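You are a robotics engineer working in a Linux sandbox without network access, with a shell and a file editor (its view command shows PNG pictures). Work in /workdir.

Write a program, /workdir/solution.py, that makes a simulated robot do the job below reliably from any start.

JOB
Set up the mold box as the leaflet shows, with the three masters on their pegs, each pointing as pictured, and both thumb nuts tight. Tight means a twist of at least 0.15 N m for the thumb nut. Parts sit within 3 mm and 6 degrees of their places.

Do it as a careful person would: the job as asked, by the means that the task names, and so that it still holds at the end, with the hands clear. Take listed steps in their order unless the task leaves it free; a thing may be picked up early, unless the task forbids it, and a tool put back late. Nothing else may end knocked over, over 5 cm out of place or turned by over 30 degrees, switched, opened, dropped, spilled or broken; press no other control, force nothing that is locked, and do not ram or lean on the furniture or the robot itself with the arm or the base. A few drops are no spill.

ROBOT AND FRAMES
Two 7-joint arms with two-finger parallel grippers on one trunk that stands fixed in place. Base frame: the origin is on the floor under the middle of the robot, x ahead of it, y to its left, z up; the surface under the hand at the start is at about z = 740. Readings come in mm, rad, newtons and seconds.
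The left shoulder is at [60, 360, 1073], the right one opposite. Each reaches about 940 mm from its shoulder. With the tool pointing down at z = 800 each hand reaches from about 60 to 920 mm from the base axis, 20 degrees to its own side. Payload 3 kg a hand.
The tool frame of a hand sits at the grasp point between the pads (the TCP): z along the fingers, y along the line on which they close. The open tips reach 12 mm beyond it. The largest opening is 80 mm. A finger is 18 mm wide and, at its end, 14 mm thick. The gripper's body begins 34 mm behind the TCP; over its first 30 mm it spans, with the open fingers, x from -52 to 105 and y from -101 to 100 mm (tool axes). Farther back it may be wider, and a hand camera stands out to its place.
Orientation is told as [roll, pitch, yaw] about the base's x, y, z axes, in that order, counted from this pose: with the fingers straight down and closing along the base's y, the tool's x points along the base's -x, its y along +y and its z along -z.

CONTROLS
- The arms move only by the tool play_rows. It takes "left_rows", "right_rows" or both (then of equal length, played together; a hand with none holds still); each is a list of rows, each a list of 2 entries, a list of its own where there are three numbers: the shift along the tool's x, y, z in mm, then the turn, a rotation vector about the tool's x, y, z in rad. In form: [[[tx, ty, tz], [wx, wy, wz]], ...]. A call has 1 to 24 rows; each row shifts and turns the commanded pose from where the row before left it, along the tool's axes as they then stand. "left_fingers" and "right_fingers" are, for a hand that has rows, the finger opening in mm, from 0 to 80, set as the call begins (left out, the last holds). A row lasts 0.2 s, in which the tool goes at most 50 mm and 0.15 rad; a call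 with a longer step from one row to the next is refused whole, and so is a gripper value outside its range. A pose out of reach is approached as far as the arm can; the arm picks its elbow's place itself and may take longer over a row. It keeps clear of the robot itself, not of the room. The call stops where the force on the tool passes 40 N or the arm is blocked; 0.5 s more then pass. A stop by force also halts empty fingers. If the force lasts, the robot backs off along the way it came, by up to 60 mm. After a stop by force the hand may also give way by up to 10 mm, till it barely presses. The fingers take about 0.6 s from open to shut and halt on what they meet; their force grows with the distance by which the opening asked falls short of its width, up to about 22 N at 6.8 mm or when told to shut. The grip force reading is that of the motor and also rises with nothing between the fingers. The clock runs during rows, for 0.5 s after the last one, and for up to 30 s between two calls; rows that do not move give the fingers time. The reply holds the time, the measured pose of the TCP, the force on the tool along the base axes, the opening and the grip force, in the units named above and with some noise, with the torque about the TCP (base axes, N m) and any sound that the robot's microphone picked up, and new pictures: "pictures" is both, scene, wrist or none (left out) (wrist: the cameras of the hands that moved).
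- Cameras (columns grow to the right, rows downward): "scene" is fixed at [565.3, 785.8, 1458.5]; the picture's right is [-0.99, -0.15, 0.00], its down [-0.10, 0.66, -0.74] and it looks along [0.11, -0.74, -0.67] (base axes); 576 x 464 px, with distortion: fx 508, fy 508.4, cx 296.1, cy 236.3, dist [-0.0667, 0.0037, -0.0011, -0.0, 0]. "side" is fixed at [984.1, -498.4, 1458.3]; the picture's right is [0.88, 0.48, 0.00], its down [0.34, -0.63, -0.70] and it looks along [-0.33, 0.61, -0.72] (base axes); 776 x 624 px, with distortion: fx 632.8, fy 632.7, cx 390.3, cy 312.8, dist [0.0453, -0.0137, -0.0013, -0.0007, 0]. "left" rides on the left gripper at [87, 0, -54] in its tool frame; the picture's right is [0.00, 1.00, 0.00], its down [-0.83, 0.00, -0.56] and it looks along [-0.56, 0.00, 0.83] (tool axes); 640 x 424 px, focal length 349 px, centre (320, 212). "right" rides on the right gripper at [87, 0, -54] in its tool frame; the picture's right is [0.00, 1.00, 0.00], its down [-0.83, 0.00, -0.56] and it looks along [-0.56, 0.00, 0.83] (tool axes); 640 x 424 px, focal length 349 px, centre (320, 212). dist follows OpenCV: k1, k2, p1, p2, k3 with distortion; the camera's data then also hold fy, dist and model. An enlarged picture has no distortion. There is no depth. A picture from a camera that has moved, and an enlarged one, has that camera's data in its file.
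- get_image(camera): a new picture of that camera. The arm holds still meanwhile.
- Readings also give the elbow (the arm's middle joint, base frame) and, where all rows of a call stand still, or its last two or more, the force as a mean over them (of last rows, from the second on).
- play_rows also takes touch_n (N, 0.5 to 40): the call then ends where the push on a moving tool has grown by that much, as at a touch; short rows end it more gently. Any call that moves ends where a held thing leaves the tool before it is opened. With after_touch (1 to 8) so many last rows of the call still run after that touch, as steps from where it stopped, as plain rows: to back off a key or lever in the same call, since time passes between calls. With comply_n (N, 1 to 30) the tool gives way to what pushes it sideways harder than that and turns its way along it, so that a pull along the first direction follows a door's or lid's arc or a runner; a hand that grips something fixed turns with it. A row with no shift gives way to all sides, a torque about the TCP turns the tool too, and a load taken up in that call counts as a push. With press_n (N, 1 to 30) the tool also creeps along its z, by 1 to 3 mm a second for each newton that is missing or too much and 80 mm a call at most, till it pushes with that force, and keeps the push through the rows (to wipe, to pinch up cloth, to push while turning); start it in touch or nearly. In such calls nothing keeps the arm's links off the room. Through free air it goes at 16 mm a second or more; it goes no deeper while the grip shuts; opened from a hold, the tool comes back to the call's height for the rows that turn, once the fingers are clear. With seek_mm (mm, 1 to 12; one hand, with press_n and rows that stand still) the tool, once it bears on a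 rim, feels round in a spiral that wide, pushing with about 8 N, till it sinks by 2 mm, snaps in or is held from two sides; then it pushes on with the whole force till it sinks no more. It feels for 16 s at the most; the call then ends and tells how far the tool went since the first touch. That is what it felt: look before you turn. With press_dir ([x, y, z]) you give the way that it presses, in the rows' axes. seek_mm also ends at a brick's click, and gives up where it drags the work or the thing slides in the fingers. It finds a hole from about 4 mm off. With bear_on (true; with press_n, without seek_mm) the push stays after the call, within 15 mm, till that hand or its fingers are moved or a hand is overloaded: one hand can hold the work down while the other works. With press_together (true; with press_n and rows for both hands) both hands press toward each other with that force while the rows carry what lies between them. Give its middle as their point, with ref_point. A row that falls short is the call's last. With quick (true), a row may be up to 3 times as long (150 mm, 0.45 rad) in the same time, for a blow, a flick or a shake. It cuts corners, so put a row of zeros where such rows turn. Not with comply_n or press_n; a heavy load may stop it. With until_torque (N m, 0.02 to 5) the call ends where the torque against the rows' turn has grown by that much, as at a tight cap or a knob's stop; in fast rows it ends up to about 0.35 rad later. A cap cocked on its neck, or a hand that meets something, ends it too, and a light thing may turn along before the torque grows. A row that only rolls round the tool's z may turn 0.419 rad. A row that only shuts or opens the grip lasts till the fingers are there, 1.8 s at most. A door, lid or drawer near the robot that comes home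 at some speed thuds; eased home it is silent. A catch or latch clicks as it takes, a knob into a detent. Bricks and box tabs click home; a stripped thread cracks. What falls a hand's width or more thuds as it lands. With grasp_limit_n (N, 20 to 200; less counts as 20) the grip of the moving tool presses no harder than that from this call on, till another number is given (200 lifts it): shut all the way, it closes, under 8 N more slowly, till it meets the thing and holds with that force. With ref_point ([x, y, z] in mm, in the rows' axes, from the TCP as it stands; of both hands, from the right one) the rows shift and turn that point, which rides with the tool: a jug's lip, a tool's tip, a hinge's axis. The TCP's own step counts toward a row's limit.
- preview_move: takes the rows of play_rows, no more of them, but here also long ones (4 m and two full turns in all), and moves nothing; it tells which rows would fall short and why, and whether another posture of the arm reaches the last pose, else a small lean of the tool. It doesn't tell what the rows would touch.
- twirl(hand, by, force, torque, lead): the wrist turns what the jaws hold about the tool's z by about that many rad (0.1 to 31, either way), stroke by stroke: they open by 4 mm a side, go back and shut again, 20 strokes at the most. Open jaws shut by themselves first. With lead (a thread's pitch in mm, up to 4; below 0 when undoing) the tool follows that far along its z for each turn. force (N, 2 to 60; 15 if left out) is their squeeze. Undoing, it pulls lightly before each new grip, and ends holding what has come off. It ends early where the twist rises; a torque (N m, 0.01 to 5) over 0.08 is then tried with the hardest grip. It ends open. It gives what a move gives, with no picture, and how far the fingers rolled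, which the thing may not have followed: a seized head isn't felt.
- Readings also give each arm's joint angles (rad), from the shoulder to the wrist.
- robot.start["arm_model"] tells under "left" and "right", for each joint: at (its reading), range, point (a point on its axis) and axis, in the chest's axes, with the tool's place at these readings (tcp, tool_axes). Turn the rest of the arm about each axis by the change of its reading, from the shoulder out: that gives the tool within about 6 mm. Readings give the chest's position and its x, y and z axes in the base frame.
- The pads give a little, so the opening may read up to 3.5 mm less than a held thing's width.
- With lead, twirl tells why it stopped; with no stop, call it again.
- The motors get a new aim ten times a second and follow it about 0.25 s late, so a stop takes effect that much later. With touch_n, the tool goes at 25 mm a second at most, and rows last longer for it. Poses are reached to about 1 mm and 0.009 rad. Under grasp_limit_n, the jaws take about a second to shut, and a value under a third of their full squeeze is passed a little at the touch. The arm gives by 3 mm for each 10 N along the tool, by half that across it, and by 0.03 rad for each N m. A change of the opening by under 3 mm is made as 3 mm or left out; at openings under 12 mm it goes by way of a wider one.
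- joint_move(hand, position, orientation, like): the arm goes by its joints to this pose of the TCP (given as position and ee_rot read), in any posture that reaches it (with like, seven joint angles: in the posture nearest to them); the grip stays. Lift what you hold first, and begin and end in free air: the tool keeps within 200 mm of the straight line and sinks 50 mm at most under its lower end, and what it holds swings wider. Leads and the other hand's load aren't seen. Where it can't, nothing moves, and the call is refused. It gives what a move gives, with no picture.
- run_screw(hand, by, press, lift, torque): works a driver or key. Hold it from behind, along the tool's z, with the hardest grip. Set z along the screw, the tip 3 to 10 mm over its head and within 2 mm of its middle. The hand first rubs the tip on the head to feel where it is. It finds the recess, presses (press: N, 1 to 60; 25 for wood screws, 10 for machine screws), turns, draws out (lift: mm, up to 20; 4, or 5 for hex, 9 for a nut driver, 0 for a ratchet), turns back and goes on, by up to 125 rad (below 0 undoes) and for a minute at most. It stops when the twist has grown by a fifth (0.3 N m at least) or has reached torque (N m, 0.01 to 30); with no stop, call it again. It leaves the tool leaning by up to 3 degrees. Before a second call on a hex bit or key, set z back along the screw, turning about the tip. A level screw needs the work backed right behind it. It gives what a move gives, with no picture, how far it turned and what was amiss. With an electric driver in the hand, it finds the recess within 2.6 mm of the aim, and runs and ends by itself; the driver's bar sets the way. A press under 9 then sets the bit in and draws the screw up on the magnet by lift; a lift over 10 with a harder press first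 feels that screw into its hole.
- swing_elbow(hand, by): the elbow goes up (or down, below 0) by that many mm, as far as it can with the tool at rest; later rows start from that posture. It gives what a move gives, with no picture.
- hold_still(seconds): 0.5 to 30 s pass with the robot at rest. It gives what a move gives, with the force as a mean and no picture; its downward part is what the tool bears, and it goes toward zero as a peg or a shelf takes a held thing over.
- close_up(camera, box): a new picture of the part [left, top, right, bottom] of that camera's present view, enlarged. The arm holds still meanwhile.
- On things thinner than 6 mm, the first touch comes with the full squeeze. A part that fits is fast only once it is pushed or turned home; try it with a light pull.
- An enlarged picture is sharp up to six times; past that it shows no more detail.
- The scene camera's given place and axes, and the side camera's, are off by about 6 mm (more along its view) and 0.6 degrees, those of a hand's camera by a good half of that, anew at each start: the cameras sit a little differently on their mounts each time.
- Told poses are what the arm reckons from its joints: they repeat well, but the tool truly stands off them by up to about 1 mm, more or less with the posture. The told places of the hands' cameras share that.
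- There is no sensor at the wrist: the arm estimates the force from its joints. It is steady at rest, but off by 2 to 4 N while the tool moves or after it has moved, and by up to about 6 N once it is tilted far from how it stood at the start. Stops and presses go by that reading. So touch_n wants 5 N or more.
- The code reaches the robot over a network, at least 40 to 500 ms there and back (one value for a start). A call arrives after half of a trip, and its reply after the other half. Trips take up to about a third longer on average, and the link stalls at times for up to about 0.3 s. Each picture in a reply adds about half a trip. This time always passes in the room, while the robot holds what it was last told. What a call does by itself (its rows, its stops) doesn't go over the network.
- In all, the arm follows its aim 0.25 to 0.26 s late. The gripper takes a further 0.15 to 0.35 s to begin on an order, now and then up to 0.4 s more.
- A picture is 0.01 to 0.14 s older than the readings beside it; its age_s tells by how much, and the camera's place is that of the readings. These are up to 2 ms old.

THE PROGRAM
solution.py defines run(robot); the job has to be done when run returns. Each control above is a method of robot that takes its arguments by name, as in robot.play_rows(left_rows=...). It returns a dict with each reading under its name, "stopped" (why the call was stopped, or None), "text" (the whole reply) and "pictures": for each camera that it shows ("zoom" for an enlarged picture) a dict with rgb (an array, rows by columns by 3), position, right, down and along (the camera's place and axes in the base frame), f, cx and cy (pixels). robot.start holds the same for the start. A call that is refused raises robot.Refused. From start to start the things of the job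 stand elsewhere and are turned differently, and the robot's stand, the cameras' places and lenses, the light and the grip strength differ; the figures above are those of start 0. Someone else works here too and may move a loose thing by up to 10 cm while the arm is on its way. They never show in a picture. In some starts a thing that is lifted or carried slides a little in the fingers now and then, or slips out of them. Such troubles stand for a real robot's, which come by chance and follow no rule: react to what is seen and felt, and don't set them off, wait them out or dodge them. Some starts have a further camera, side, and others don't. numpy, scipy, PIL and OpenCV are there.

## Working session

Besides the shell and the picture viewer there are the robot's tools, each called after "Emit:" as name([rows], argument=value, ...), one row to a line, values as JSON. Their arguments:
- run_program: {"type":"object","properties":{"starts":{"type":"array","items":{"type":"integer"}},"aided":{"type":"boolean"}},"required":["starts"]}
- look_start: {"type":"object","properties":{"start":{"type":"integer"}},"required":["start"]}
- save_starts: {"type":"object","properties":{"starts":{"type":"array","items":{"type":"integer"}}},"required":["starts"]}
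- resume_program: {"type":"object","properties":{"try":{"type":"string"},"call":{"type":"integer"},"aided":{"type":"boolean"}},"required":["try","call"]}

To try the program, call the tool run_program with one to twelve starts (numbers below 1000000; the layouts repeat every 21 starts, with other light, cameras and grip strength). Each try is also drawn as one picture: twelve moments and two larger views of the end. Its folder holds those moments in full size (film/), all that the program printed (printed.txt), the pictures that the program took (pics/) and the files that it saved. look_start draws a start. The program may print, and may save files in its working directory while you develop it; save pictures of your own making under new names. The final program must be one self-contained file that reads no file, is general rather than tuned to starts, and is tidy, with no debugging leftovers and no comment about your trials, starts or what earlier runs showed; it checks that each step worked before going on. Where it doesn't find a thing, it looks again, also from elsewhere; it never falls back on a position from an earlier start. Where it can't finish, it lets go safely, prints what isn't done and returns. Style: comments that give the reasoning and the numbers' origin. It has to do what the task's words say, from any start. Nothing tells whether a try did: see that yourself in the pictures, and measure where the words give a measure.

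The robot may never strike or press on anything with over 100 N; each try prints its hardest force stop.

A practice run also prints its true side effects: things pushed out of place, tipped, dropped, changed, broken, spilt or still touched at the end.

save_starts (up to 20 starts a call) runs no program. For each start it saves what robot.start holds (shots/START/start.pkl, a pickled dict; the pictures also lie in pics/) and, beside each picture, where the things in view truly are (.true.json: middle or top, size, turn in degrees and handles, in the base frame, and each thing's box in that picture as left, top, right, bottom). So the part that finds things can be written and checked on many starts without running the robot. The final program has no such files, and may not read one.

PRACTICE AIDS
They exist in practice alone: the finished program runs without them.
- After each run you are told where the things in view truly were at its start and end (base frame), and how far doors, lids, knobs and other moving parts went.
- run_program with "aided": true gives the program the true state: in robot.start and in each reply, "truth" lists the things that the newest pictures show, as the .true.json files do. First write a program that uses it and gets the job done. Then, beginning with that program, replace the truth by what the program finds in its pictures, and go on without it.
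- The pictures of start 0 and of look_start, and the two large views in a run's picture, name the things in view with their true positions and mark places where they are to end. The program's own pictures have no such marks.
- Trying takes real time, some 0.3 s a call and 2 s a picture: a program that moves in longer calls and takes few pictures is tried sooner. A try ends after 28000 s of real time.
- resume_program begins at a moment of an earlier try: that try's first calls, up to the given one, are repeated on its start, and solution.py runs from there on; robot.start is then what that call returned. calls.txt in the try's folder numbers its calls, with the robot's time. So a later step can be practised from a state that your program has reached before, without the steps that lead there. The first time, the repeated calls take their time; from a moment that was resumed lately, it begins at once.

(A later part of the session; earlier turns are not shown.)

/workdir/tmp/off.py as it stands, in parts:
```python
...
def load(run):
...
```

```bash
cd /workdir && cat src/85_job.py src/88_job.py
```

```text
# ---------------------------------------------------------------------------
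# Taking, passing and setting down parts
# ---------------------------------------------------------------------------

REGRIP = 8.0  # the cost of a grip that has to be changed before the part can be seated


class Handler(Looker):
    """Gets a part into a hand in a grip with which that hand can seat it."""

    socket_known = False

    def seat_costs(self, arm, relief, kind, seat):
        """What it costs this arm to seat the part from each of the kind's grips."""
        targets = [self.scene.base @ seat @ way for way in kind.alike]
        return seating_cost(arm, relief, kind, kind.grips, kind.widths, targets)[0]

    def choose(self, parts, seat, current=None):
        """The best grasp of one of the parts, with what it will cost to seat it from there."""
        kind, found = parts[0].kind, []
        reliefs = [self.relief(part) for part in parts]
        # Of the grips that need changing, those from the part's top or underside are easiest to pass on.
        changed = REGRIP + 2 * (kind not in WALLS) * (1 - np.abs(kind.grips[:, 2, 2]))
        later = [np.minimum(changed, self.seat_costs(arm, reliefs[0], kind, seat)) for arm in self.arms]
        for skews in (askew(kind)[:1], askew(kind)[1:]):
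            if min((grasp.cost for grasp in found), default=np.inf) > 4:
                found += [grasp for part, relief in zip(parts, reliefs) for arm, costs in zip(self.arms, later)
                          for grasp in grasps(arm, relief, part, kind.holds, skews, costs)]
        if not found:
            log(" rough")  #DBG
            found = [grasp for part, relief in zip(parts, reliefs) for arm in self.arms
                     for grasp in grasps(arm, relief, part, rough_holds(part))]
        if not found:
            self.scene.forget(parts[0])
            raise Trouble(f"the {kind.name} can't be gripped where it lies")
        found = sorted(found, key=lambda grasp: grasp.cost)[:60]
        if current is None:
            return found[0]
        return min(found, key=lambda g: g.cost + 2 * (g.arm is not current.arm) + apart(g.tool, current.tool)[1])

    def take(self, parts, seat):
        """Looks at one of the parts from two sides, grips and lifts it. Returns the arm."""
        grasp, views = self.choose(parts, seat), []
        for _ in range(4):
            arm, part = grasp.arm, grasp.part
            log(" grasp", part.kind.name, arm.name, "cost %.1f" % grasp.cost, "grip", fmt(grasp.grip @ pose(axes=DOWN)), "open %.0f" % grasp.opening)  #DBG
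            if not views or views[-1].hand != arm.name:
                aside = 0.9 if arm.posture(grasp.tool)[1] < np.mean(arm.twist_range) else -0.9
                views = [self.look_at(arm, part.middle, yaw_of(grasp.tool) + aside, 200, 80)]
            self.travel(arm, raised(grasp.tool, 65))
            views.append(arm.picture())
            self.locate(part, views[-3:])
            planned, grasp = grasp, self.choose([part], seat, grasp)
            if grasp.arm is arm and np.all(np.less(apart(grasp.tool, planned.tool), (20, 0.4))):
                self.grip(grasp)
                return arm
        raise Trouble(f"no steady plan to grip the {parts[0].kind.name}")

    def grip(self, grasp):
        arm, part, kind = grasp.arm, grasp.part, grasp.part.kind
        # The fingers come in along their own plane, as nearly from above as that is.
        closing = grasp.tool[:3, 1]
        near = shifted(grasp.tool, 18 * unit((0, 0, 1) - closing[2] * closing))
        self.check(arm, arm.move(raised(near, 45), fingers=grasp.opening) or arm.move(near, step=15))
        arm.creep(grasp.tool, touch_n=9)
        log("  at grasp", fmt(arm.at, grasp.tool))  #DBG
        self.scene.forget(part)
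        try:
            if apart(arm.at, grasp.tool)[0] > 3.5:
                arm.shunned.append(grasp.tool)
                raise Trouble(f"the fingers met something on their way to the {kind.name}")
            self.shut(arm, kind, grasp.tool @ inverse(grasp.grip), grasp.width)
        except Trouble:
            self.let_go(arm, grasp.opening)
            raise
        rise = 62 if upright_wall(part) else 25
        self.check(arm, arm.move(raised(arm.aim, 8), step=4) or arm.move(raised(arm.aim, rise - 8), step=12))

    def shut(self, arm, kind, place, width):
        """Closes the fingers on the part at this pose, and checks its width and its look."""
        arm.set_fingers(0)
        # The pads give: the opening reads up to 3.5 mm less than the width.
        if arm.opening < 2 or not -5 < arm.opening - width < 4:
            raise Trouble(f"the fingers missed the {kind.name}")
        # They draw the part to the middle, but leave it where it is along them.
        place = inverse(arm.at) @ place
        x, y, z = apply(place, kind.points).T
        y = y[(np.abs(x) < 10) & (z > -7) & (z < 14)]
        place[1, 3] -= (y.min() + y.max()) / 2 if len(y) else 0
        arm.load = Part(kind, place)
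        self.track_load(arm, arm.picture(), fresh=True)

    def let_go(self, arm, opening):
        """Opens the fingers and draws the hand up out of the way."""
        arm.load = None
        arm.set_fingers(opening)
        self.check(arm, arm.move(raised(arm.aim, 15), step=5) or arm.move(raised(arm.aim, 45), step=20))

    def find_socket(self, arm):
        """Shows the star's underside to the other hand's camera: only one of its five
        points lies square to the socket."""
        other, load = self.other(arm), arm.load
        point = np.array([560, 30 * arm.side, 940])
        camera = pose(axes=tool_axes(arm.side * math.pi / 2, -60 * DEG)) @ CAMERA_NOMINAL
        looker = shifted(camera, point - 260 * camera[:3, 2] - camera[:3, 3]) @ inverse(CAMERA_NOMINAL)
        for slope in (25, 10):
            facing = np.array([0, -arm.side * math.cos(slope * DEG), -math.sin(slope * DEG)])
            tools = np.array([pose(point, swing((0, 0, -1), facing) @ about_z(spin)) @ inverse(load.place)
                              for spin in np.arange(0, 360, 15) * DEG])
            self.travel(arm, tools[np.argmin(reach_cost(arm, tools) + 5 * tools[:, 2, 2])])
            self.travel(other, looker)
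            view, fingers = other.close_up(point, 35), fingers_of(arm)
            result = fit(STAR, arm.at @ load.place, [view], stiffness(3, 3), (5, 2.5, 1.2, 0.7), fingers)
            scores = [marking_strength(STAR, result.place @ t, [view], fingers) or 0 for t in STAR.looks[:5]]
            log("  socket", view.number, "%.2f" % result.support, fmt(result.place, arm.at @ load.place), np.round(scores, 2))  #DBG
            note("socket", view, kind="star", place=result.place @ STAR.looks[np.argmax(scores)])  #DBG
            self.park(other)
            if result.support > 0.5 and sorted(scores)[-2] < 0.85 * max(scores) - 0.02:
                load.place, self.socket_known = load.place @ STAR.looks[np.argmax(scores)], True
                return
        raise Trouble("the star's socket can't be made out")

    def free_spots(self, relief, radius):
        """Bare places on the table, well back from its edge; those handy for both arms come first."""
        spots = at_height(np.mgrid[self.scene.table_edge + 70:800:20, -450:500:20].reshape(2, -1).T, TABLE_Z)
        spots = spots[relief.under(spots, round(radius) + 28) == TABLE_Z]
        distances = np.linalg.norm(spots - (self.scene.base[:3, 3] + (620, -50, TABLE_Z)) / 2, axis=1)
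        order = np.argsort(distances)[:60]
        return spots[order], distances[order] / 100

    def put_aside(self, arm, seat, reserved=()):
        """Sets the part down on a free spot, turned so that it can be gripped for its seat.
        Returns whether this grip allows that."""
        kind, grip, relief = arm.load.kind, inverse(arm.load.place), self.relief()
        spots, costs = self.free_spots(Relief(self.scene.things() + list(reserved)), kind.radius)
        if not len(spots):
            return False
        yaws, foot = np.arange(0, 360, 20) * DEG, kind.corners[:, 2].min()
        places = np.array([pose(spot - (0, 0, foot), about_z(yaw)) for spot in spots for yaw in yaws])
        again = np.full(len(places), 2 * REGRIP)
        for second in self.arms:
            later = kind.costs + self.seat_costs(second, relief, kind, seat)
            for k in np.argsort(later)[:12]:
                again = np.minimum(again, later[k] + reach_cost(second, places @ kind.grips[k]))
        costs, options = np.repeat(costs, len(yaws)) + again, []
        # A part tipped by up to 30 degrees falls flat when it is let go; a wall stands if it is upright.
        for tip in (0,) if kind in WALLS else (0, -15, 15, -30, 30):
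            tipped = pose(axes=turn(tip * DEG * grip[:3, 1]))
            tipped[2, 3] = foot - apply(tipped, kind.corners)[:, 2].min()
            tools = places @ tipped @ grip
            now, openings = pose_cost(arm, relief, raised(tools, 1.5), np.full(len(tools), arm.opening), (14,))
            k = np.argmin(costs + now)
            options.append((costs[k] + now[k] + abs(tip) / 8, tools[k], openings[k], places[k]))
        cost, tool, opening, place = min(options, key=lambda option: option[0])
        log(" aside", kind.name, "cost %.1f" % cost, fmt(place))  #DBG
        if np.isfinite(cost):
            self.set_down(arm, tool, opening, 15)
            self.scene.loose.append(Part(kind, place))
        return np.isfinite(cost)

    def set_down(self, arm, tool, opening, doubt):
        """Lowers the hand by touch from `doubt` mm over this pose, and lets go."""
        self.travel(arm, raised(tool, doubt))
        stop = arm.creep(raised(tool, -3), touch_n=6)
        self.check(arm, stop if apart(arm.at, tool)[0] > doubt + 3 else None)
        self.let_go(arm, opening)

    def put_back(self, arm):
        """Lays down a part however it is held, to be looked for afresh."""
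        kind = arm.load.kind
        log(" put back", kind.name)  #DBG
        spots = self.free_spots(self.relief(), kind.radius)[0]
        tools = np.array([pose(spot + (0, 0, 15), tool_axes(bearing(arm, spot))) for spot in spots])
        costs = pose_cost(arm, self.relief(), tools, np.full(len(tools), arm.opening), (20,))[0]
        if not np.isfinite(costs).any():
            raise Trouble(f"there is no room to lay the {kind.name} down")
        tool = tools[np.argmax(np.isfinite(costs))]
        self.set_down(arm, tool, arm.opening + 20, 20 + 2 * kind.radius)
        self.scene.last_seen[kind] = tool[:3, 3]

    def hand_over(self, giver, seat):
        """Passes the part to the other hand, which turns it over or stands it up.
        Returns that arm, or None if this grip leaves it no room."""
        taker, kind, relief = self.other(giver), giver.load.kind, self.relief()
        grip = inverse(giver.load.place)
        # The taker seats it, or else holds it from its top so that it can be set down.
        costs = np.minimum(self.seat_costs(taker, relief, kind, seat),
                           np.where(kind.grips[:, 2, 2] < -0.7, REGRIP, np.inf)) + kind.costs
        options = []
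        for cost, k in shared_grips(kind, grip, giver.opening + 1, costs, 12):
            extra, place = meeting(giver, taker, relief, kind, (grip, kind.grips[k]))
            options.append((cost + extra, k, place))
        cost, k, place = min(options, key=lambda option: option[0], default=(np.inf, None, None))
        if not np.isfinite(cost):
            return None
        log(" hand over", kind.name, "cost %.1f" % cost, fmt(kind.grips[k] @ pose(axes=DOWN)), (place @ grip)[:3, 2].round(2), (place @ kind.grips[k])[:3, 2].round(2))  #DBG
        self.travel(giver, place @ grip)
        self.track_load(giver, giver.picture())
        place = giver.at @ giver.load.place
        try:
            self.travel(taker, place @ kind.grips[k] @ pose((0, 0, -130)), kind.widths[k] + 14)
            self.check(taker, taker.move(place @ kind.grips[k] @ pose((0, 0, -40)), step=15))
            # The two arms' reckonings differ by a millimetre or two.
            view = taker.picture()
            result = fit(kind, place, [view], stiffness(1.5, 1), (3, 1.5, 0.8), fingers_of(giver))
            log("  offered", view.number, "%.2f" % result.support, fmt(result.place, place))  #DBG
            note("offer", view, kind=kind.name, place=result.place)  #DBG
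            place = result.place if result.support > 0.6 else place
            self.check(taker, taker.creep(place @ kind.grips[k], touch_n=10))
            taker.set_fingers(0)
            log("  taken", taker.opening, kind.widths[k], fmt(taker.at, place @ kind.grips[k]), taker.force)  #DBG
            if taker.opening < 2 or not -5 < taker.opening - kind.widths[k] < 4:
                raise Trouble(f"the {taker.name} hand missed the {kind.name}")
        except Trouble:
            self.withdraw(taker, kind.widths[k] + 14)
            raise
        self.withdraw(giver, giver.opening + 13)
        self.shut(taker, kind, place, kind.widths[k])
        return taker

    def withdraw(self, arm, opening):
        """Opens the fingers, backs straight out and leaves the middle to the other hand."""
        arm.load = None
        arm.set_fingers(opening)
        arm.move(arm.aim @ pose((0, 0, -30)), step=6)
        arm.move(arm.aim @ pose((0, 0, -100)), step=20)
        self.park(arm)


# ---------------------------------------------------------------------------
# The job
# ---------------------------------------------------------------------------

# How far above its seat a part first meets what guides it.
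ENTRY = {SHORT_WALL: GROOVE_DEPTH, LONG_WALL: WALL_HEIGHT, BAR: STUD_HEIGHT - WALL_TOP,
         NUT: STUD_HEIGHT - BAR_TOP, **{kind: PEG_HEIGHT for kind in MASTERS}}
QUARTER_TURN = pose(axes=about_z(math.pi / 2))
# After the masters, the leaflet has these in pairs: each seat and its opposite.
PAIRS = ((SHORT_WALL, pose((SHORT_WALL_X, 0, -GROOVE_DEPTH)) @ QUARTER_TURN),
         (LONG_WALL, pose((0, LONG_WALL_Y, -GROOVE_DEPTH))),
         (BAR, pose((STUD_X, 0, WALL_TOP)) @ QUARTER_TURN),
         (NUT, pose((STUD_X, 0, BAR_TOP))))
THREAD_LENGTH = 6.7  # a nut stands this far above its seat when its thread first takes
NUT_GRIP = 18.0  # the TCP over the bar while it turns a nut; the fingertips then clear the bar by 6 mm


class Job(Handler):
    def __init__(self, robot):
        super().__init__(robot)
        self.to_do = [kind.name for kind in MASTERS] + [kind.name for kind, _ in PAIRS for _ in range(2)]

    def reach_to_spare(self, bases):
        """For poses of the base, the least stretch (mm) left over at any seat, for an upright
        hand. Walls come from the rack, which the left arm serves; either arm does the rest."""
        spare = []
        for kind, seat in PAIRS:
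            for target in (seat, HALF_TURN @ seat):
                offsets, height = ((-20, 20), 46) if kind in WALLS else ((0,), 14)
                tools = [bases @ target @ pose((x, 0, height), DOWN) for x in offsets]
< truncated lines 260-266 >
...scene, []
        fixed, loose = Relief(scene.things()[1:4]), self.relief()
        rim = at_height(along_outline(BASE.prisms[0].outline, 8)[0], 0)
        for stud in (-STUD_X, STUD_X):
            # The stud's top has to stay clear of the palm, 33 mm behind the TCP.
            point = apply(scene.base, (stud, 0, STUD_HEIGHT - 24))
            for arm in self.arms:
                tools = np.array([pose(point, tool_axes(bearing(arm, point) + yaw * DEG, lean * DEG))
                                  for yaw in (0, -20, 20) for lean in range(0, -37, -6)])
                costs = reach_cost(arm, tools) + 10 * (1 + tools[:, 2, 2]) + np.repeat([0, 0.3, 0.3], 7)
                costs[Relief(scene.things()[1:]).headroom(tools, 30, 6) < 8] = np.inf
                for angle in np.arange(90, 271, 10) * DEG if np.isfinite(costs.min()) else ():
                    way = about_z(angle)[:, 0]
                    bases = dragged(scene.base, stud, way, 160)
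                    rims = rim @ bases[:, :3, :3].transpose(0, 2, 1) + bases[:, None, :3, 3]
                    free = np.cumprod((fixed.under(rims, 3).max(1) == TABLE_Z)
                                      & (rims[..., 0].min(1) > scene.table_edge + 30))
                    moved, turned = np.transpose([apart(base, scene.base) for base in bases])
                    score = (5 * np.maximum(0, 26 - self.reach_to_spare(bases)) + moved + 80 * turned
                             + 3 * costs.min() + np.where(free, 0, np.inf))
                    k = np.argmin(score)
                    options.append((score[k], arm, tools[np.argmin(costs)], 4 * (k + 1) * way, bases[:k + 1]))
        best = min(options, key=lambda option: option[0], default=[np.inf])
        if not np.isfinite(best[0]):
            raise Trouble("the base can't be drawn within reach")
        return best[1:]

    def draw_base_near(self):
        """A nut can only be turned by an upright hand, so a base that stands too far off is
        pulled closer by a stud, once the parts in its way have been moved."""
        scene = self.scene
        arm, tool, pull, bases = self.plan_drag()
        swept = [(BASE, base) for base in bases[::-4]]
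        log(" drag", arm.name, fmt(tool @ pose(axes=DOWN)), pull.round(), fmt(bases[-1], scene.base), self.reach_to_spare(np.array([scene.base, bases[-1]])))  #DBG
        for part in list(scene.loose):
            if Relief(swept).under(apply(part.place, part.kind.points), 10).max() > TABLE_Z and not upright_wall(part):
                holder = self.take([part], np.eye(4))
                if not self.put_aside(holder, np.eye(4), swept):
                    raise Trouble(f"the {part.kind.name} can't be put out of the base's way")
        self.use(arm)
        self.travel(arm, raised(tool, 55), 30)
        before = scene.base
        self.track_base(arm, arm.picture())
        self.check(arm, arm.move(scene.base @ inverse(before) @ tool, touch_n=10))
        arm.set_fingers(0)
        log("  stud", arm.opening)  #DBG
        start = arm.at
        if 2 < arm.opening < 8:
            # It slides at about 5 N; 20 N would mean that it has met something.
            arm.move(shifted(arm.aim, pull), touch_n=20)
        self.let_go(arm, 30)
        scene.base = bases[min(len(bases) - 1, int(np.linalg.norm((arm.at - start)[:2, 3]) / 4))]
        self.find_base_again(arm)

    def steps(self, drawn):
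        """The leaflet's order. The star comes first of the masters, as its grip may need the
        most room; of a pair, the farther comes first."""
        steps = [(kind, drawn[kind]) for kind in (STAR, HEART, DROP)]
        for kind, seat in PAIRS:
            steps += sorted([(kind, seat), (kind, HALF_TURN @ seat)],
                            key=lambda step: -(self.scene.base @ step[1])[0, 3])
        return steps

    def plan_seating(self, arm, seat, turns=None):
        """The seat, turned in one of the ways that leave the part alike, in which this grip can
        set it down, and the opening to let go; or None."""
        kind = arm.load.kind
        seats = [seat @ way for way in turns or kind.alike]
        costs, which, openings = seating_cost(arm, self.relief(), kind, inverse(arm.load.place)[None],
                                              np.array([arm.opening + 0.7]), [self.scene.base @ s for s in seats])
        return (seats[which[0]], openings[0]) if np.isfinite(costs[0]) else None

    def insert(self, arm, seat):
        """Lines the part up over its seat by sight and lowers it. Returns False, with the
        part still held, if this grip doesn't serve for that."""
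        load, kind, scene = arm.load, arm.load.kind, self.scene

        def tool(height):
            return raised(scene.base @ seat @ inverse(load.place), height)

        plan = self.plan_seating(arm, seat)
        if not plan:
            return False
        seat = plan[0]
        self.travel(arm, tool(ENTRY[kind] + 22))
        for height in (10, 3):
            view = arm.picture()
            self.track_load(arm, view)
            self.track_base(arm, view)
            plan = self.plan_seating(arm, seat, [np.eye(4)])
            if not plan:
                return False
            self.check(arm, arm.creep(tool(ENTRY[kind] + height)))
        if apart(arm.at, tool(ENTRY[kind] + 3))[0] > 0.6:
            self.check(arm, arm.creep(tool(ENTRY[kind] + 3)))
        log("  hover", fmt(arm.at @ load.place, raised(scene.base @ seat, ENTRY[kind] + 3)))  #DBG
        if not self.lower(arm, tool(THREAD_LENGTH if kind is NUT else 0)[2, 3]):
            self.check(arm, arm.move(tool(ENTRY[kind] + 22), step=6))
            raise Trouble(f"the {kind.name} doesn't go in")
        log("  in", fmt(arm.at @ load.place, scene.base @ seat), arm.force)  #DBG
        if kind is NUT:
            # Half a turn starts the thread, so that the nut stays on when it is let go.
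            arm.roll(min(math.pi, arm.twist - arm.twist_range[0] - 0.3), 0.2, until_torque=0.3)
        scene.seated.append((kind, seat))
        self.let_go(arm, plan[1])
        if kind is not NUT:
            self.confirm(arm)
        return True

    def lower(self, arm, level):
        """Lowers the held part by touch till the TCP is at this height; returns whether it got there.

        Friction or a chamfer may end a light push, so firmer ones follow. If the part
        then still bears on a rim, the hand feels round for the hole.
        """
        sought = False
        for force in (8, 14, 14, 14, 14):
            before = arm.at[2, 3]
            # At 10 mm/s, the stop's delay of 0.25 s adds some 8 N.
            arm.move(raised(arm.aim, level - 3 - before), step=2, touch_n=force)
            log("  down", force, "%.1f" % (arm.at[2, 3] - level), arm.force)  #DBG
            if arm.at[2, 3] > max(before - 1, level + 1.5):
                if sought:
                    break
                arm.press(12, seek_mm=3)
                log("  sought %.1f" % (arm.at[2, 3] - level), arm.force)  #DBG
                sought = True
            self.check(arm, None)
            if arm.at[2, 3] < level + 1.5:
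                break
        return arm.at[2, 3] < level + 3.5

    def confirm(self, arm):
        """Checks in a picture that the last part put on sits in its seat. If it doesn't, it counts
        as loose again, but for a nut, which may be on its thread."""
        scene, view = self.scene, arm.picture()
        kind, seat = scene.seated[-1]
        self.track_base(arm, view)
        others = [thing for thing in scene.things() if thing[0] is not kind or apart(thing[1], scene.base @ seat)[0] > 1]
        # It is also tried standing proud, which one view would otherwise take for a poor fit.
        result = max((fit(kind, raised(scene.base @ seat, height), [view], stiffness(1, 2), (3, 1.5, 0.8), others)
                      for height in (0, 4, 8)), key=lambda result: result.score - 0.01 * apart(result.place, scene.base @ seat)[0])
        log("  confirm", kind.name, view.number, "%.2f %.2f/%d" % (result.support, result.detail, result.count), fmt(result.place, scene.base @ seat), versus(kind, scene.base @ seat, view))  #DBG
        note("confirm", view, kind=kind.name, place=result.place)  #DBG
        distance, angle = apart(result.place, scene.base @ seat)
        if result.support < 0.55 or distance > 2.5 or angle > 6 * DEG:
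            if kind is not NUT:
                scene.seated.pop()
                scene.loose.append(Part(kind, result.place))
            raise Trouble(f"the {kind.name} is not in its seat")

    def tighten(self, seat):
        """Runs the nut down its thread, stroke by stroke, till the hand can turn it no further."""
        scene = self.scene
        tools = [pose(apply(scene.base @ seat, (0, 0, NUT_GRIP)), tool_axes(yaw * DEG)) for yaw in range(0, 360, 20)]
        arm, tool = min(((arm, tool) for arm in self.arms for tool in tools),
                        key=lambda way: reach_cost(*way) + np.dot(apart(way[0].at, way[1]), (1 / 300, 1 / 3)))
        self.use(arm)
        self.travel(arm, raised(tool, 55), 38)
        self.track_base(arm, arm.picture())
        point = apply(scene.base @ seat, (0, 0, NUT_GRIP))
        self.check(arm, arm.move(pose(point, tool[:3, :3]), step=5, touch_n=12))
        run, (low, high) = 0.0, arm.twist_range
        for _ in range(14):
            self.check(arm, arm.roll(arm.twist - high + 0.45, 0.4)
                       or arm.creep(pose(point, tool_axes(yaw_of(arm.aim)))))
            arm.set_fingers(0)
            if not 20 < arm.opening < 27:
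                scene.seated.pop()
                scene.last_seen[NUT] = point
                self.let_go(arm, 38)
                raise Trouble("the thumb nut has come off its stud")
            # The thread is about five turns long from here; the last of them are made slowly.
            before, near = arm.twist, run > 24
            stop = arm.roll(arm.twist - low - (2.1 if near else 0.45), 0.16 if near else 0.4, until_torque=0.22)
            run += before - arm.twist
            log("  stroke %.1f" % run, fmt(arm.at)[:19], arm.opening, arm.force, arm.torque[2])  #DBG
            if (near or stop) and arm.twist > low + 1.8 and self.resists(arm):
                self.let_go(arm, 38)
                return self.confirm(arm)
            arm.set_fingers(38)
        self.let_go(arm, 38)
        raise Trouble("the thumb nut doesn't come tight")

    def resists(self, arm):
        """Turns on in small steps, and returns whether the nut takes more than the 0.15 N m asked.

        On a tight nut the pads slip, and its corners, 45 degrees apart, force them a millimetre
        open: against their squeeze of about 20 N that takes over 0.2 N m. The twist's reading
        errs by as much as that, so it only counts from 0.6 N m.
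        """
        openings, twists = [arm.opening], [0.0]
        for _ in range(12):
            arm.roll(0.13, 0.065)
            openings.append(arm.opening)
            twists.append(arm.torque[2])
            if openings[-1] > min(openings) + 0.9 or min(twists[-2:]) > 0.6:
                log("  TIGHT", openings, np.round(twists[1:], 2).tolist())  #DBG
                return True
        log("  free", openings, np.round(twists[1:], 2).tolist())  #DBG
        return False

    def fit_part(self, kind, seat):
        """Fetches a part of this kind and changes the grip on it till it can be seated."""
        arm = next((arm for arm in self.arms if arm.load), None)
        for _ in range(8):
            if arm is None:
                if not self.scene.lying(kind):
                    self.search(kind)
                arm = self.take(self.scene.lying(kind), seat)
            if kind is STAR and not self.socket_known and arm.load.place[2, 2] < -0.5:
                self.find_socket(arm)
            if (kind is not STAR or self.socket_known) and self.insert(arm, seat):
                return
            if self.put_aside(arm, seat):
                arm = None
            else:
                taker = self.hand_over(arm, seat)
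                if taker is None:
                    self.put_back(arm)
                arm = taker
        raise Trouble(f"no grip was found that seats the {kind.name}")

    def do_step(self, number, kind, seat):
        """One step of the leaflet, taken up from wherever an earlier attempt left it."""
        if len(self.scene.seated) <= number:
            self.fit_part(kind, seat)
        elif kind is not NUT:
            arm = self.nearest_arm(self.scene.base[:3, 3])
            point = apply(self.scene.base @ seat, kind.middle)
            self.look_at(arm, point, bearing(arm, point), 200)
            self.confirm(arm)
        if kind is NUT:
            self.tighten(seat)

    def persist(self, action, *arguments):
        """Tries again after trouble; every other time, a part still held is first laid down."""
        for attempt in range(10):
            try:
                holder = next((arm for arm in self.arms if arm.load), None)
                if self.scene and self.scene.base_lost:
                    self.find_base_again(holder or self.nearest_arm(self.scene.base[:3, 3]))
                elif holder and attempt % 2 == 0:
                    self.put_back(holder)
                return action(*arguments)
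            except (Trouble, ValueError, IndexError) as trouble:  # the last two: a fit with nothing to go on
                log("TROUBLE", trouble, "" if isinstance(trouble, Trouble) else "CRASH " + traceback.format_exc())  #DBG
                print(f"Trying again: {trouble}")
                self.socket_known, last = False, trouble
        raise Trouble(last)

    def work(self):
        self.persist(self.survey)
        drawn = self.persist(self.read_leaflet)
        log("drawn", {k.name: fmt(s) for k, s in drawn.items()})  #DBG
        for _ in range(3):
            if self.reach_to_spare(self.scene.base) < 14:
                self.persist(self.draw_base_near)
        for number, (kind, seat) in enumerate(self.steps(drawn)):
            log("STEP", kind.name, fmt(seat))  #DBG
            self.persist(self.do_step, number, kind, seat)
            self.to_do.remove(kind.name)

    def finish(self):
        """Lays down what is still held and takes the hands clear."""
        for arm in self.arms:
            for action in [self.put_back] * bool(arm.load) + [self.park]:
                try:
                    action(arm)
                except Trouble as trouble:
                    print(trouble)


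def run(robot):
    job = Job(robot)
    try:
        job.work()
        print("The mold box is set up and both thumb nuts are tight.")
        log("DONE")  #DBG
    except Trouble as trouble:
        log("GAVE UP", trouble)  #DBG
        print(f"Not done, as {trouble}. Still to fit: {', '.join(job.to_do)}.")
    except Exception: log("CRASH", traceback.format_exc())  #DBG
    finally:
        job.finish()
    score(robot)  #DBG
```

```bash
cd /workdir && ls runs | tail -12; cat tmp/sl.sh; grep -n "unwind\|refused" runs/016_start10/log.txt | head -20; grep -n "unwind\|refused" runs/016_start19/log.txt | head;  grep -n "unwind\|refused" runs/016_start20/log.txt | head -12
```

```text
012_start16
013_start1
014_start1
015_start1
016_start10
016_start11
016_start15
016_start16
016_start19
016_start20
016_start8
016_start9
#!/bin/bash
# sl.sh RUN T0 T1 [all]
if [ -n "$4" ]; then P='NOMATCHXX'; else P="   <|  base [0-9]|stroke| free "; fi
awk -v a=$2 -v b=$3 '{t=substr($1,2)+0} t>=a && t<=b' runs/$1/log.txt | grep -vE "$P" | cut -c1-${W:-170}
26:[59]    unwind left [ 0.48  -0.853 -0.545  2.717 -0.426  1.227  0.253]
40:[98]    unwind right [-2.417  0.977  2.41   2.69  -0.602  1.337  0.417]
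41:[98] TROUBLE a move was refused: it found no way there; nothing moved 
42:[98]    unwind right [-2.417  0.977  2.41   2.69  -0.602  1.337  0.417]
43:[98] TROUBLE a move was refused: it found no way there; nothing moved 
45:[98]    unwind right [-2.417  0.977  2.41   2.69  -0.602  1.337  0.417]
46:[98] TROUBLE a move was refused: it found no way there; nothing moved 
47:[98]    unwind right [-2.417  0.977  2.41   2.69  -0.602  1.337  0.417]
48:[98] TROUBLE a move was refused: it found no way there; nothing moved 
50:[98]    unwind right [-2.417  0.977  2.41   2.69  -0.602  1.337  0.417]
51:[98] TROUBLE a move was refused: it found no way there; nothing moved 
52:[98]    unwind right [-2.417  0.977  2.41   2.69  -0.602  1.337  0.417]
53:[98] TROUBLE a move was refused: it found no way there; nothing moved 
55:[98]    unwind right [-2.417  0.977  2.41   2.69  -0.602  1.337  0.417]
56:[98] TROUBLE a move was refused: it found no way there; nothing moved 
57:[98]    unwind right [-2.417  0.977  2.41   2.69  -0.602  1.337  0.417]
58:[98] TROUBLE a move was refused: it found no way there; nothing moved 
60:[98]    unwind right [-2.417  0.977  2.41   2.69  -0.602  1.337  0.417]
61:[98] TROUBLE a move was refused: it found no way there; nothing moved 
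62:[98]    unwind right [-2.417  0.977  2.41   2.69  -0.602  1.337  0.417]
271:[629]    unwind left [-2.416  0.983  2.41   2.69  -0.609  1.34   0.417]
272:[629] TROUBLE a move was refused: it found no way there; nothing moved 
275:[629]    unwind left [-2.416  0.983  2.41   2.69  -0.609  1.34   0.417]
276:[629] TROUBLE a move was refused: it found no way there; nothing moved 
278:[629]    unwind left [-2.416  0.983  2.41   2.69  -0.609  1.34   0.417]
279:[629] TROUBLE a move was refused: it found no way there; nothing moved 
282:[629]    unwind left [-2.416  0.983  2.41   2.69  -0.609  1.34   0.417]
283:[629] TROUBLE a move was refused: it found no way there; nothing moved 
285:[629]    unwind left [-2.416  0.983  2.41   2.69  -0.609  1.34   0.417]
286:[629] TROUBLE a move was refused: it found no way there; nothing moved 
37:[91]    unwind left [-2.431  0.972  2.421  2.695 -0.599  1.33   0.417]
38:[91] TROUBLE a move was refused: it found no way there; nothing moved 
39:[91]    unwind left [-2.431  0.972  2.421  2.695 -0.599  1.33   0.417]
40:[91] TROUBLE a move was refused: it found no way there; nothing moved 
42:[91]    unwind left [-2.431  0.972  2.421  2.695 -0.599  1.33   0.417]
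43:[91] TROUBLE a move was refused: it found no way there; nothing moved 
44:[91]    unwind left [-2.431  0.972  2.421  2.695 -0.599  1.33   0.417]
45:[91] TROUBLE a move was refused: it found no way there; nothing moved 
47:[91]    unwind left [-2.431  0.972  2.421  2.695 -0.599  1.33   0.417]
48:[91] TROUBLE a move was refused: it found no way there; nothing moved 
49:[91]    unwind left [-2.431  0.972  2.421  2.695 -0.599  1.33   0.417]
50:[91] TROUBLE a move was refused: it found no way there; nothing moved 
```

```bash
cd /workdir && W=150 tmp/sl.sh 016_start10 0 98.5 | grep -E " at |unwind" | head -24; echo; W=150 tmp/sl.sh 016_start20 60 91.5 | grep -E " at |unwind" | head -8; echo;  W=150 tmp/sl.sh 016_start19 560 629.5 | grep -E " at |unwind|grasp|hand over|TROU" | head -20; grep -h unwind runs/016_start{8,9,11,15,16}/log.txt | cut -c1-100 | awk '{print}' | head -50; grep -n "joint_move" runs/016_start10/calls.txt | head -3; python - <<'E'
import pickle,glob
s=pickle.load(open(sorted(glob.glob('shots/*/start.pkl'))[0],'rb'))
print(s['arm_model']['left']); print(s['arm_model']['right'])
E
```

```text
[4]    at left [ 1.260e-01 -1.820e-01 -6.300e-02  2.224e+00 -2.000e-03  1.244e+00
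[6]    at left [ 0.112  0.215 -0.068  1.766  0.014  1.161  0.037]
[8]    at left [ 0.342  0.382  0.066  1.525 -0.028  1.236  0.412]
[10]    at left [0.372 0.01  0.119 2.005 0.07  1.258 0.466]
[14]    at right [ 0.052 -0.175  0.007  2.217  0.01   1.251  0.059]
[16]    at right [ 0.047  0.213  0.002  1.768 -0.002  1.159  0.049]
[19]    at right [ 0.29   0.384  0.131  1.525 -0.052  1.236  0.428]
[21]    at right [0.309 0.014 0.182 2.004 0.072 1.262 0.468]
[24]    at right [ 0.536  0.414  0.232  1.96  -0.134  0.782  1.052]
[28]    at right [ 0.159  0.45   0.489  1.957 -0.293  0.801 -0.777]
[35]    at left [ 0.553  0.255 -0.077  2.194  0.03   0.696 -0.997]
[39]    at left [ 0.897  0.264 -0.271  2.192  0.108  0.7    0.899]
[59]    unwind left [ 0.48  -0.853 -0.545  2.717 -0.426  1.227  0.253]
[65]    at right [ 0.12   0.887  0.33   1.133 -0.394  0.986  0.557]
[68]    at right [-0.335  0.606  0.422  1.847 -0.347  0.759  0.058]
[70]    at right [-0.159  0.707  0.241  1.726 -0.227  0.738  0.881]
[75]   at grasp (0.1 -0.5 0.2 | 0.2 -0.2 0.2)
[84]    at right [-0.899  0.977  1.353  2.304  0.569  0.305  0.159]
[88]    at left [ 0.457  0.18  -0.304  2.279  1.368  1.115 -2.358]
[98]    unwind right [-2.417  0.977  2.41   2.69  -0.602  1.337  0.417]
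[98]    unwind right [-2.417  0.977  2.41   2.69  -0.602  1.337  0.417]
[98]    unwind right [-2.417  0.977  2.41   2.69  -0.602  1.337  0.417]
[98]    unwind right [-2.417  0.977  2.41   2.69  -0.602  1.337  0.417]
[98]    unwind right [-2.417  0.977  2.41   2.69  -0.602  1.337  0.417]

[62]    at left [ 0.239  1.103  0.124  0.887 -0.346  1.141 -1.62 ]
[65]    at left [ 0.086  1.056  0.3    1.145 -0.473  0.819 -2.445]
[69]   at grasp (0.0 -0.5 0.9 | 0.1 0.2 0.3)
[78]    at left [-0.756  0.641  1.25   2.272  0.682  0.372 -1.977]
[82]    at right [ 0.368  0.178 -0.213  2.278  1.351  1.105 -2.353]
[91]    unwind left [-2.431  0.972  2.421  2.695 -0.599  1.33   0.417]
[91]    unwind left [-2.431  0.972  2.421  2.695 -0.599  1.33   0.417]
[91]    unwind left [-2.431  0.972  2.421  2.695 -0.599  1.33   0.417]

[562]   at grasp (-0.4 0.0 0.8 | 0.0 -0.2 -0.0)
[567] TROUBLE the thumb nut slipped out of the fingers 
[569]    at left [-0.021  0.564  0.305  1.546 -0.182  1.058 -0.908]
[571]    at left [ 0.161  0.424  0.199  1.747 -0.096  0.983  0.058]
[574]    at left [ 0.382  0.546  0.08   1.545 -0.045  1.058  1.033]
[574]  grasp thumb nut left cost 11.6 grip (-6.7 6.7 4.0 | -128.7 53.3 74.3) open 45
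[582]    at left [ 0.056  0.925  0.429  1.293 -0.634  0.923 -1.922]
[585]    at left [-0.061  0.918  0.408  1.567 -1.1    0.298 -2.368]
[590]   at grasp (0.0 -0.3 -0.3 | 0.3 -0.1 0.1)
[594]  hand over thumb nut cost 4.8 (1.8 0.5 15.2 | -2.4 17.9 14.9) [ 0.16 -0.93 -0.34] [-0.02  0.8  -0.59]
[606]    at left [-0.812  1.206  1.421  2.285  0.899 -0.005  0.363]
[609]    at right [ 0.571  0.096 -0.33   2.243  1.22   1.028 -0.677]
[623] TROUBLE the right hand missed the thumb nut 
[629]    unwind left [-2.416  0.983  2.41   2.69  -0.609  1.34   0.417]
[629] TROUBLE a move was refused: it found no way there; nothing moved 
[629]  hand over thumb nut cost 4.7 (1.8 0.5 15.2 | -2.4 17.9 14.9) [ 0.16 -0.93 -0.34] [-0.02  0.8  -0.59]
[629]    unwind left [-2.416  0.983  2.41   2.69  -0.609  1.34   0.417]
[629] TROUBLE a move was refused: it found no way there; nothing moved 
[629]    unwind left [-2.416  0.983  2.41   2.69  -0.609  1.34   0.417]
[629] TROUBLE a move was refused: it found no way there; nothing moved 
[90]    unwind left [-1.08  -1.072  0.803  2.683  0.693  1.41  -0.75 ]
[616]    unwind right [ 0.688 -0.963 -0.702  2.702 -0.578  1.314  0.403]
[37]    unwind right [-0.761 -0.864  0.567  2.714  0.449  1.239 -0.524]
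[623]    unwind right [ 0.422 -0.813 -0.492  2.71  -0.379  1.211  0.206]
[896]    unwind right [-0.564 -0.789  0.4    2.724  0.304  1.182 -0.394]
[1072]    unwind left [ 0.211 -0.764 -0.304  2.73  -0.223  1.159  0.086]
[58]    unwind left [ 0.405 -0.819 -0.48   2.719 -0.367  1.201  0.199]
[621]    unwind right [-0.737 -0.845  0.546  2.709  0.422  1.234 -0.506]
[572]    unwind right [ 0.367 -0.782 -0.452  2.717 -0.339  1.18   0.168]
[816]    unwind left [-1.119 -1.101  0.822  2.674  0.723  1.44  -0.777]
[983]    unwind left [ 0.791 -1.028 -0.768  2.686 -0.651  1.381  0.478]
29:29 61.2 s joint_move
{'at': [0.19565, -0.05149, 0.08221, 2.11674, 0.00419, 1.07669, 0.27559], 'range': [[-2.86234, 2.86234], [-1.72788, 1.72788], [-2.86234, 2.86234], [0.10472, 3.03687], [-2.86234, 2.86234], [-0.57596, 3.12414], [-3.64774, 2.07694]], 'point': [[60.0, 360.0, 0.0], [60.0, 360.0, 0.0], [44.0, 363.2, 315.6], [123.3, 340.6, 319.8], [486.1, 237.6, 210.2], [486.1, 237.6, 210.2], [570.7, 213.7, 103.1]], 'axis': [[0.0, 0.0, -1.0], [0.1945, 0.9809, 0.0], [0.0505, -0.01, -0.9987], [0.2743, 0.9616, 0.0042], [-0.847, 0.2395, 0.4746], [0.2723, 0.9622, 0.0005], [0.0003, -0.0006, 1.0]], 'slides': [False, False, False, False, False, False, False], 'tcp': [570.7, 213.7, 3.1], 'tool_axes': [[-1.0, 0.0002, 0.0003], [0.0002, 1.0, 0.0006], [-0.0003, 0.0006, -1.0]]}
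{'at': [0.30718, -0.19984, 0.10228, 2.29319, 0.02286, 1.04667, 0.39619], 'range': [[-2.86234, 2.86234], [-1.72788, 1.72788], [-2.86234, 2.86234], [0.10472, 3.03687], [-2.86234, 2.86234], [-0.57596, 3.12414], [-3.64774, 2.07694]], 'point': [[60.0, -360.0, 0.0], [60.0, -360.0, 0.0], [0.2, -379.0, 309.7], [74.3, -346.6, 326.0], [418.5, -200.7, 205.5], [418.5, -200.7, 205.5], [499.8, -166.8, 98.5]], 'axis': [[0.0, 0.0, 1.0], [-0.3023, 0.9532, 0.0], [-0.1892, -0.06, 0.9801], [-0.3961, 0.918, -0.0203], [0.7992, 0.3338, -0.4999], [-0.3857, 0.9226, -0.0005], [0.0008, -0.0002, -1.0]], 'slides': [False, False, False, False, False, False, False], 'tcp': [499.9, -166.9, -1.5], 'tool_axes': [[-1.0, 0.0001, -0.0008], [0.0001, 1.0, -0.0002], [0.0008, -0.0002, -1.0]]}
```

```bash
cd /workdir && sed -n 30,62p runs/016_start10/calls.txt | cut -c1-100; W=170 tmp/sl.sh 016_start10 70 98.1 all | head -20; grep -rn "swing_elbow" tmp/*.py runs/*/calls.txt | head
```

```text
30 64.9 s play_rows
31 65.0 s get_image
32 65.2 s close_up
33 67.8 s play_rows
34 67.9 s get_image
35 70.4 s play_rows
36 70.5 s get_image
37 72.8 s play_rows
38 74.0 s play_rows
39 75.3 s play_rows
40 77.2 s play_rows
41 77.2 s get_image
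42 78.4 s play_rows
43 79.4 s play_rows
44 83.9 s play_rows
45 88.0 s play_rows
46 88.1 s close_up
47 92.2 s play_rows
48 98.5 s play_rows
49 102.6 s get_image
[70]    at right [-0.159  0.707  0.241  1.726 -0.227  0.738  0.881]
[70]   locate star [14, 15] 0.90 0.78/179 (727.8 -317.6 740.3 | -0.0 -0.0 140.5) true-est [-0.9, 1.7, -0.3] dyaw -72 tilt 0
[75]   at grasp (0.1 -0.5 0.2 | 0.2 -0.2 0.2)
[77]   load 16 0.72 0.70/59 (-0.5 -0.0 0.2 | -0.2 -0.0 -0.1) w 26.0 true-est [-1.9, 2.4, -0.8] dyaw -72 tilt 0
[84]    at right [-0.899  0.977  1.353  2.304  0.569  0.305  0.159]
[88]    at left [ 0.457  0.18  -0.304  2.279  1.368  1.115 -2.358]
[88]   socket 17 0.95 (-0.5 0.1 1.4 | -0.8 -0.6 -0.1) [0.51 0.38 0.4  0.52 0.79]
[92]  aside star cost 1.2 (700.0 50.0 740.0 | 0.0 0.0 80.0)
[98]    unwind right [-2.417  0.977  2.41   2.69  -0.602  1.337  0.417]
[98] TROUBLE a move was refused: it found no way there; nothing moved 
[98]    unwind right [-2.417  0.977  2.41   2.69  -0.602  1.337  0.417]
[98] TROUBLE a move was refused: it found no way there; nothing moved 
[98]  put back star
[98]    unwind right [-2.417  0.977  2.41   2.69  -0.602  1.337  0.417]
[98] TROUBLE a move was refused: it found no way there; nothing moved 
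[98]    unwind right [-2.417  0.977  2.41   2.69  -0.602  1.337  0.417]
[98] TROUBLE a move was refused: it found no way there; nothing moved 
[98]  put back star
[98]    unwind right [-2.417  0.977  2.41   2.69  -0.602  1.337  0.417]
[98] TROUBLE a move was refused: it found no way there; nothing moved 
```

```bash
cd /workdir && cat > solution.py <<'E'
import numpy as np
def run(robot):
    def show(t, r): print(t, r['clock'], np.round(r['right_joint angles'],2).tolist(), r['right_position'], r['right_ee_rot'], r['right_elbow'], r.get('stopped'))
    show('start', robot.start)
    for by in (200, 200):
        try:
            r = robot.swing_elbow(hand='right', by=by); show('swing', r); print(r['text'][:300])
        except robot.Refused as e: print('refused', e)
    try:
        r = robot.joint_move(hand='right', position=[380,-400,1070], orientation=[0,0,0], like=[0,-0.2,0,2.29,0,1.05,0]); show('jm', r)
    except robot.Refused as e: print('refused', e)
E
```

```text
(no output)
```

Emit:
resume_program(try="016_start10", call=47)

```text
start 10: the program ran to its end; ended at 98 s after 3 calls; force stops 0; side effects: mould star is still touched; picture: runs/017_start10/film.png
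truly, at the start (base frame, mm): mold base middle [562.0, 49.0, 779.0], turned -63.0 degrees; heart master middle [836.0, -1.0, 748.0], turned -43.0 degrees; star master middle [726.0, -317.0, 748.0], turned 69.0 degrees; drop master middle [717.0, -251.0, 756.0], turned 84.0 degrees; short wall middle [624.0, 290.0, 769.0], turned -90.0 degrees; long wall middle [678.0, 290.0, 769.0], turned -90.0 degrees; clamp bar middle [570.0, -230.0, 747.0], turned -104.0 degrees; short wall middle [732.0, 290.0, 769.0], turned -90.0 degrees; long wall middle [786.0, 290.0, 769.0], turned -90.0 degrees; clamp bar middle [751.0, -127.0, 756.0], turned 81.0 degrees; thumb nut middle [686.0, -188.0, 755.0], turned -159.0 degrees; thumb nut middle [801.0, 98.0, 747.0], turned 133.0 degrees; leaflet middle [986.0, 31.0, 873.0], turned -93.0 degrees
truly, at the end (base frame, mm): mold base middle [562.0, 49.0, 779.0], turned -63.0 degrees; heart master middle [836.0, -1.0, 748.0], turned -43.0 degrees; star master middle [378.0, -399.0, 1059.0], turned 108.0 degrees; drop master middle [717.0, -251.0, 756.0], turned 84.0 degrees; short wall middle [624.0, 290.0, 769.0], turned -90.0 degrees; long wall middle [678.0, 290.0, 769.0], turned -90.0 degrees; clamp bar middle [570.0, -230.0, 747.0], turned -104.0 degrees; short wall middle [732.0, 290.0, 769.0], turned -90.0 degrees; long wall middle [786.0, 290.0, 769.0], turned -90.0 degrees; clamp bar middle [751.0, -127.0, 756.0], turned 81.0 degrees; thumb nut middle [686.0, -188.0, 755.0], turned -159.0 degrees; thumb nut middle [801.0, 98.0, 747.0], turned 133.0 degrees
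start 92.2 [-0.9, 0.98, 1.35, 2.3, 0.57, 0.3, 0.16] [559.3, -48.1, 946.6] [1.066, 0.476, -0.248] [292.1, -522.9, 1235.1] None
swing 94.6 [-0.06, 0.31, 0.42, 2.21, 1.47, 0.92, -0.3] [559.0, -47.2, 947.0] [1.066, 0.473, -0.248] [230.9, -336.1, 1349.9] None
clock: 94.6
left_position: [380.2, 400.4, 1070.5]
left_ee_rot: [-0.002, 0.004, 0.0]
left_force: [0.9, 1.2, -0.6]
left_wrist_torque: [-0.17, 0.08, -0.06]
left_gripper_width: 80.0
left_grip_force: 0.1
left_joint angles: [-0.133, -0.724, 0.005, 2.728, 0.005, 1.141, -0.129]
left_elbow: [-86.2, 340.1, 13
swing 95.5 [-0.06, 0.32, 0.42, 2.21, 1.47, 0.92, -0.3] [558.9, -47.3, 946.6] [1.065, 0.473, -0.248] [230.9, -336.1, 1349.9] None
clock: 95.5
left_position: [380.2, 400.3, 1070.5]
left_ee_rot: [-0.002, 0.005, 0.0]
left_force: [1.0, 1.2, -0.6]
left_wrist_torque: [-0.2, 0.08, -0.06]
left_gripper_width: 80.0
left_grip_force: 0.1
left_joint angles: [-0.133, -0.724, 0.005, 2.728, 0.005, 1.141, -0.129]
left_elbow: [-86.2, 340.1, 136
jm 98.4 [-0.16, -0.73, 0.03, 2.73, 0.02, 1.14, -0.14] [380.0, -400.7, 1069.7] [-0.002, 0.003, -0.003] [-85.9, -335.1, 1363.9] None
```

```bash
cd /workdir && cat > solution.py <<'E'
import numpy as np
def run(robot):
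    def show(t, r): print(t, r['clock'], np.round(r['right_joint angles'],2).tolist(), r['right_position'], r['right_ee_rot'], r['right_elbow'], r.get('stopped'))
    show('start', robot.start)
    like=[0,-0.2,0,2.29,0,1.05,0]
    for p in ([380,-400,1070],[450,-400,1070],[520,-400,1070],[600,-400,1070],[600,-300,1000],[680,-300,1000],[600,-200,930]):
        try:
            r = robot.joint_move(hand='right', position=p, orientation=[0,0,0], like=like); show('jm %s' % p, r); break
        except robot.Refused as e: print('refused', p, e)
    try:
        r = robot.joint_move(hand='right', position=[380,-400,1070], orientation=[0,0,0], like=like); show('jm', r)
    except robot.Refused as e: print('refused', e)
E
```

```text
(no output)
```

Emit:
resume_program(try="016_start10", call=48)

```text
start 10: the program ran to its end; ended at 106 s after 4 calls; force stops 0; side effects: mould star is still touched; picture: runs/018_start10/film.png
truly, at the start (base frame, mm): mold base middle [562.0, 49.0, 779.0], turned -63.0 degrees; heart master middle [836.0, -1.0, 748.0], turned -43.0 degrees; star master middle [726.0, -317.0, 748.0], turned 69.0 degrees; drop master middle [717.0, -251.0, 756.0], turned 84.0 degrees; short wall middle [624.0, 290.0, 769.0], turned -90.0 degrees; long wall middle [678.0, 290.0, 769.0], turned -90.0 degrees; clamp bar middle [570.0, -230.0, 747.0], turned -104.0 degrees; short wall middle [732.0, 290.0, 769.0], turned -90.0 degrees; long wall middle [786.0, 290.0, 769.0], turned -90.0 degrees; clamp bar middle [751.0, -127.0, 756.0], turned 81.0 degrees; thumb nut middle [686.0, -188.0, 755.0], turned -159.0 degrees; thumb nut middle [801.0, 98.0, 747.0], turned 133.0 degrees; leaflet middle [986.0, 31.0, 873.0],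 turned -93.0 degrees
truly, at the end (base frame, mm): mold base middle [562.0, 49.0, 779.0], turned -63.0 degrees; heart master middle [836.0, -1.0, 748.0], turned -43.0 degrees; star master middle [378.0, -399.0, 1058.0], turned 108.0 degrees; drop master middle [717.0, -251.0, 756.0], turned 84.0 degrees; short wall middle [624.0, 290.0, 769.0], turned -90.0 degrees; long wall middle [678.0, 290.0, 769.0], turned -90.0 degrees; clamp bar middle [570.0, -230.0, 747.0], turned -104.0 degrees; short wall middle [732.0, 290.0, 769.0], turned -90.0 degrees; long wall middle [786.0, 290.0, 769.0], turned -90.0 degrees; clamp bar middle [751.0, -127.0, 756.0], turned 81.0 degrees; thumb nut middle [686.0, -188.0, 755.0], turned -159.0 degrees; thumb nut middle [801.0, 98.0, 747.0], turned 133.0 degrees
start 98.5 [-2.42, 0.98, 2.41, 2.69, -0.6, 1.34, 0.42] [380.6, -400.5, 1070.4] [0.003, 0.002, 0.0] [-73.9, -551.9, 1300.1] None
refused [380, -400, 1070] it found no way there; nothing moved
refused [450, -400, 1070] it found no way there; nothing moved
jm [520, -400, 1070] 104.1 [-0.04, -0.25, -0.05, 2.35, -0.01, 1.04, -0.08] [520.1, -399.6, 1069.6] [0.002, 0.0, 0.0] [60.1, -364.2, 1400.1] None
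jm 105.7 [-0.16, -0.73, 0.03, 2.74, 0.02, 1.14, -0.14] [379.3, -400.2, 1069.6] [0.002, 0.0, 0.0] [-87.1, -335.0, 1364.1] None
```

```bash
cd /workdir && W=200 tmp/sl.sh 016_start16 262 300 all | cut -c1-200; grep -c SHORT runs/016_start*/log.txt
```

```text
[262]   hover (-1.1 0.4 0.2 | 0.2 0.2 -0.1)
[264]    < left stopped in row 5 (left hand): the force on the tool changed by as much as was asked; the commanded pose now lies on the row's line, as far along as the tool got
[264]   down 8 7.7 [ 0.4  0.  -0.6]
[266]    < left stopped in row 6 (left hand): the force on the tool changed by as much as was asked; the commanded pose now lies on the row's line, as far along as the tool got
[266]   down 14 3.5 [ 1.  -0.2  1.3]
[268]    SHORT left (0.2 0.3 -6.1 | -0.2 -0.0 0.1) [ 0.183  0.62   0.101  1.955 -0.113  0.569 -1.443] 
[268]   down 14 3.1 [-2.5  3.3 14. ]
[285]    < left the left tool went since the first touch: [-6.5, 1.0, -0.7]
[285]   sought 2.4 [-0.6  1.6  8. ]
[286]   down 14 2.4 [-4.2  3.4 19. ]
[286]   in (2.6 1.9 1.5 | -4.6 -3.3 -0.0) [-4.2  3.4 19. ]
[290]    SHORT left (-0.7 -1.6 8.7 | 0.1 0.0 -0.2) [ 0.251  0.576  0.038  2.04  -0.216  0.457 -1.325] 
[290] TROUBLE the left arm stopped: it fell short 
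[294]    at left [ 0.442  0.387 -0.126  2.068  0.079  0.693 -0.056]
[294]   base 48 0.99/362 (-2.4 0.7 0.0 | 0.2 0.2 0.5) true-est [0.1, -0.1, -0.5] dyaw -0 tilt 0
[294]   confirm short wall 48 0.98 0.88/114 (-4.3 0.1 3.7 | -3.8 4.0 -0.1) true-est [-2.5, -1.7, 4.1] dyaw 180 tilt 6
[294] TROUBLE the short wall is not in its seat 
[294]  grasp short wall left cost 8.0 grip (20.0 0.0 46.0 | 0.0 0.0 180.0) open 25
[298]    at left [ 0.     0.576 -0.161  1.77   0.12   0.806 -0.894]
[300]    at left [-0.162  0.667  0.017  1.67  -0.016  0.81  -1.714]
[300]   locate short wall [49, 50] 0.99 0.90/192 (732.1 439.8 745.6 | -0.0 -0.3 90.1) true-est [-0.1, 0.3, -0.6] dyaw 180 tilt 0
runs/016_start10/log.txt:0
runs/016_start11/log.txt:0
runs/016_start15/log.txt:1
runs/016_start16/log.txt:2
runs/016_start19/log.txt:0
runs/016_start20/log.txt:0
runs/016_start8/log.txt:2
runs/016_start9/log.txt:1
```

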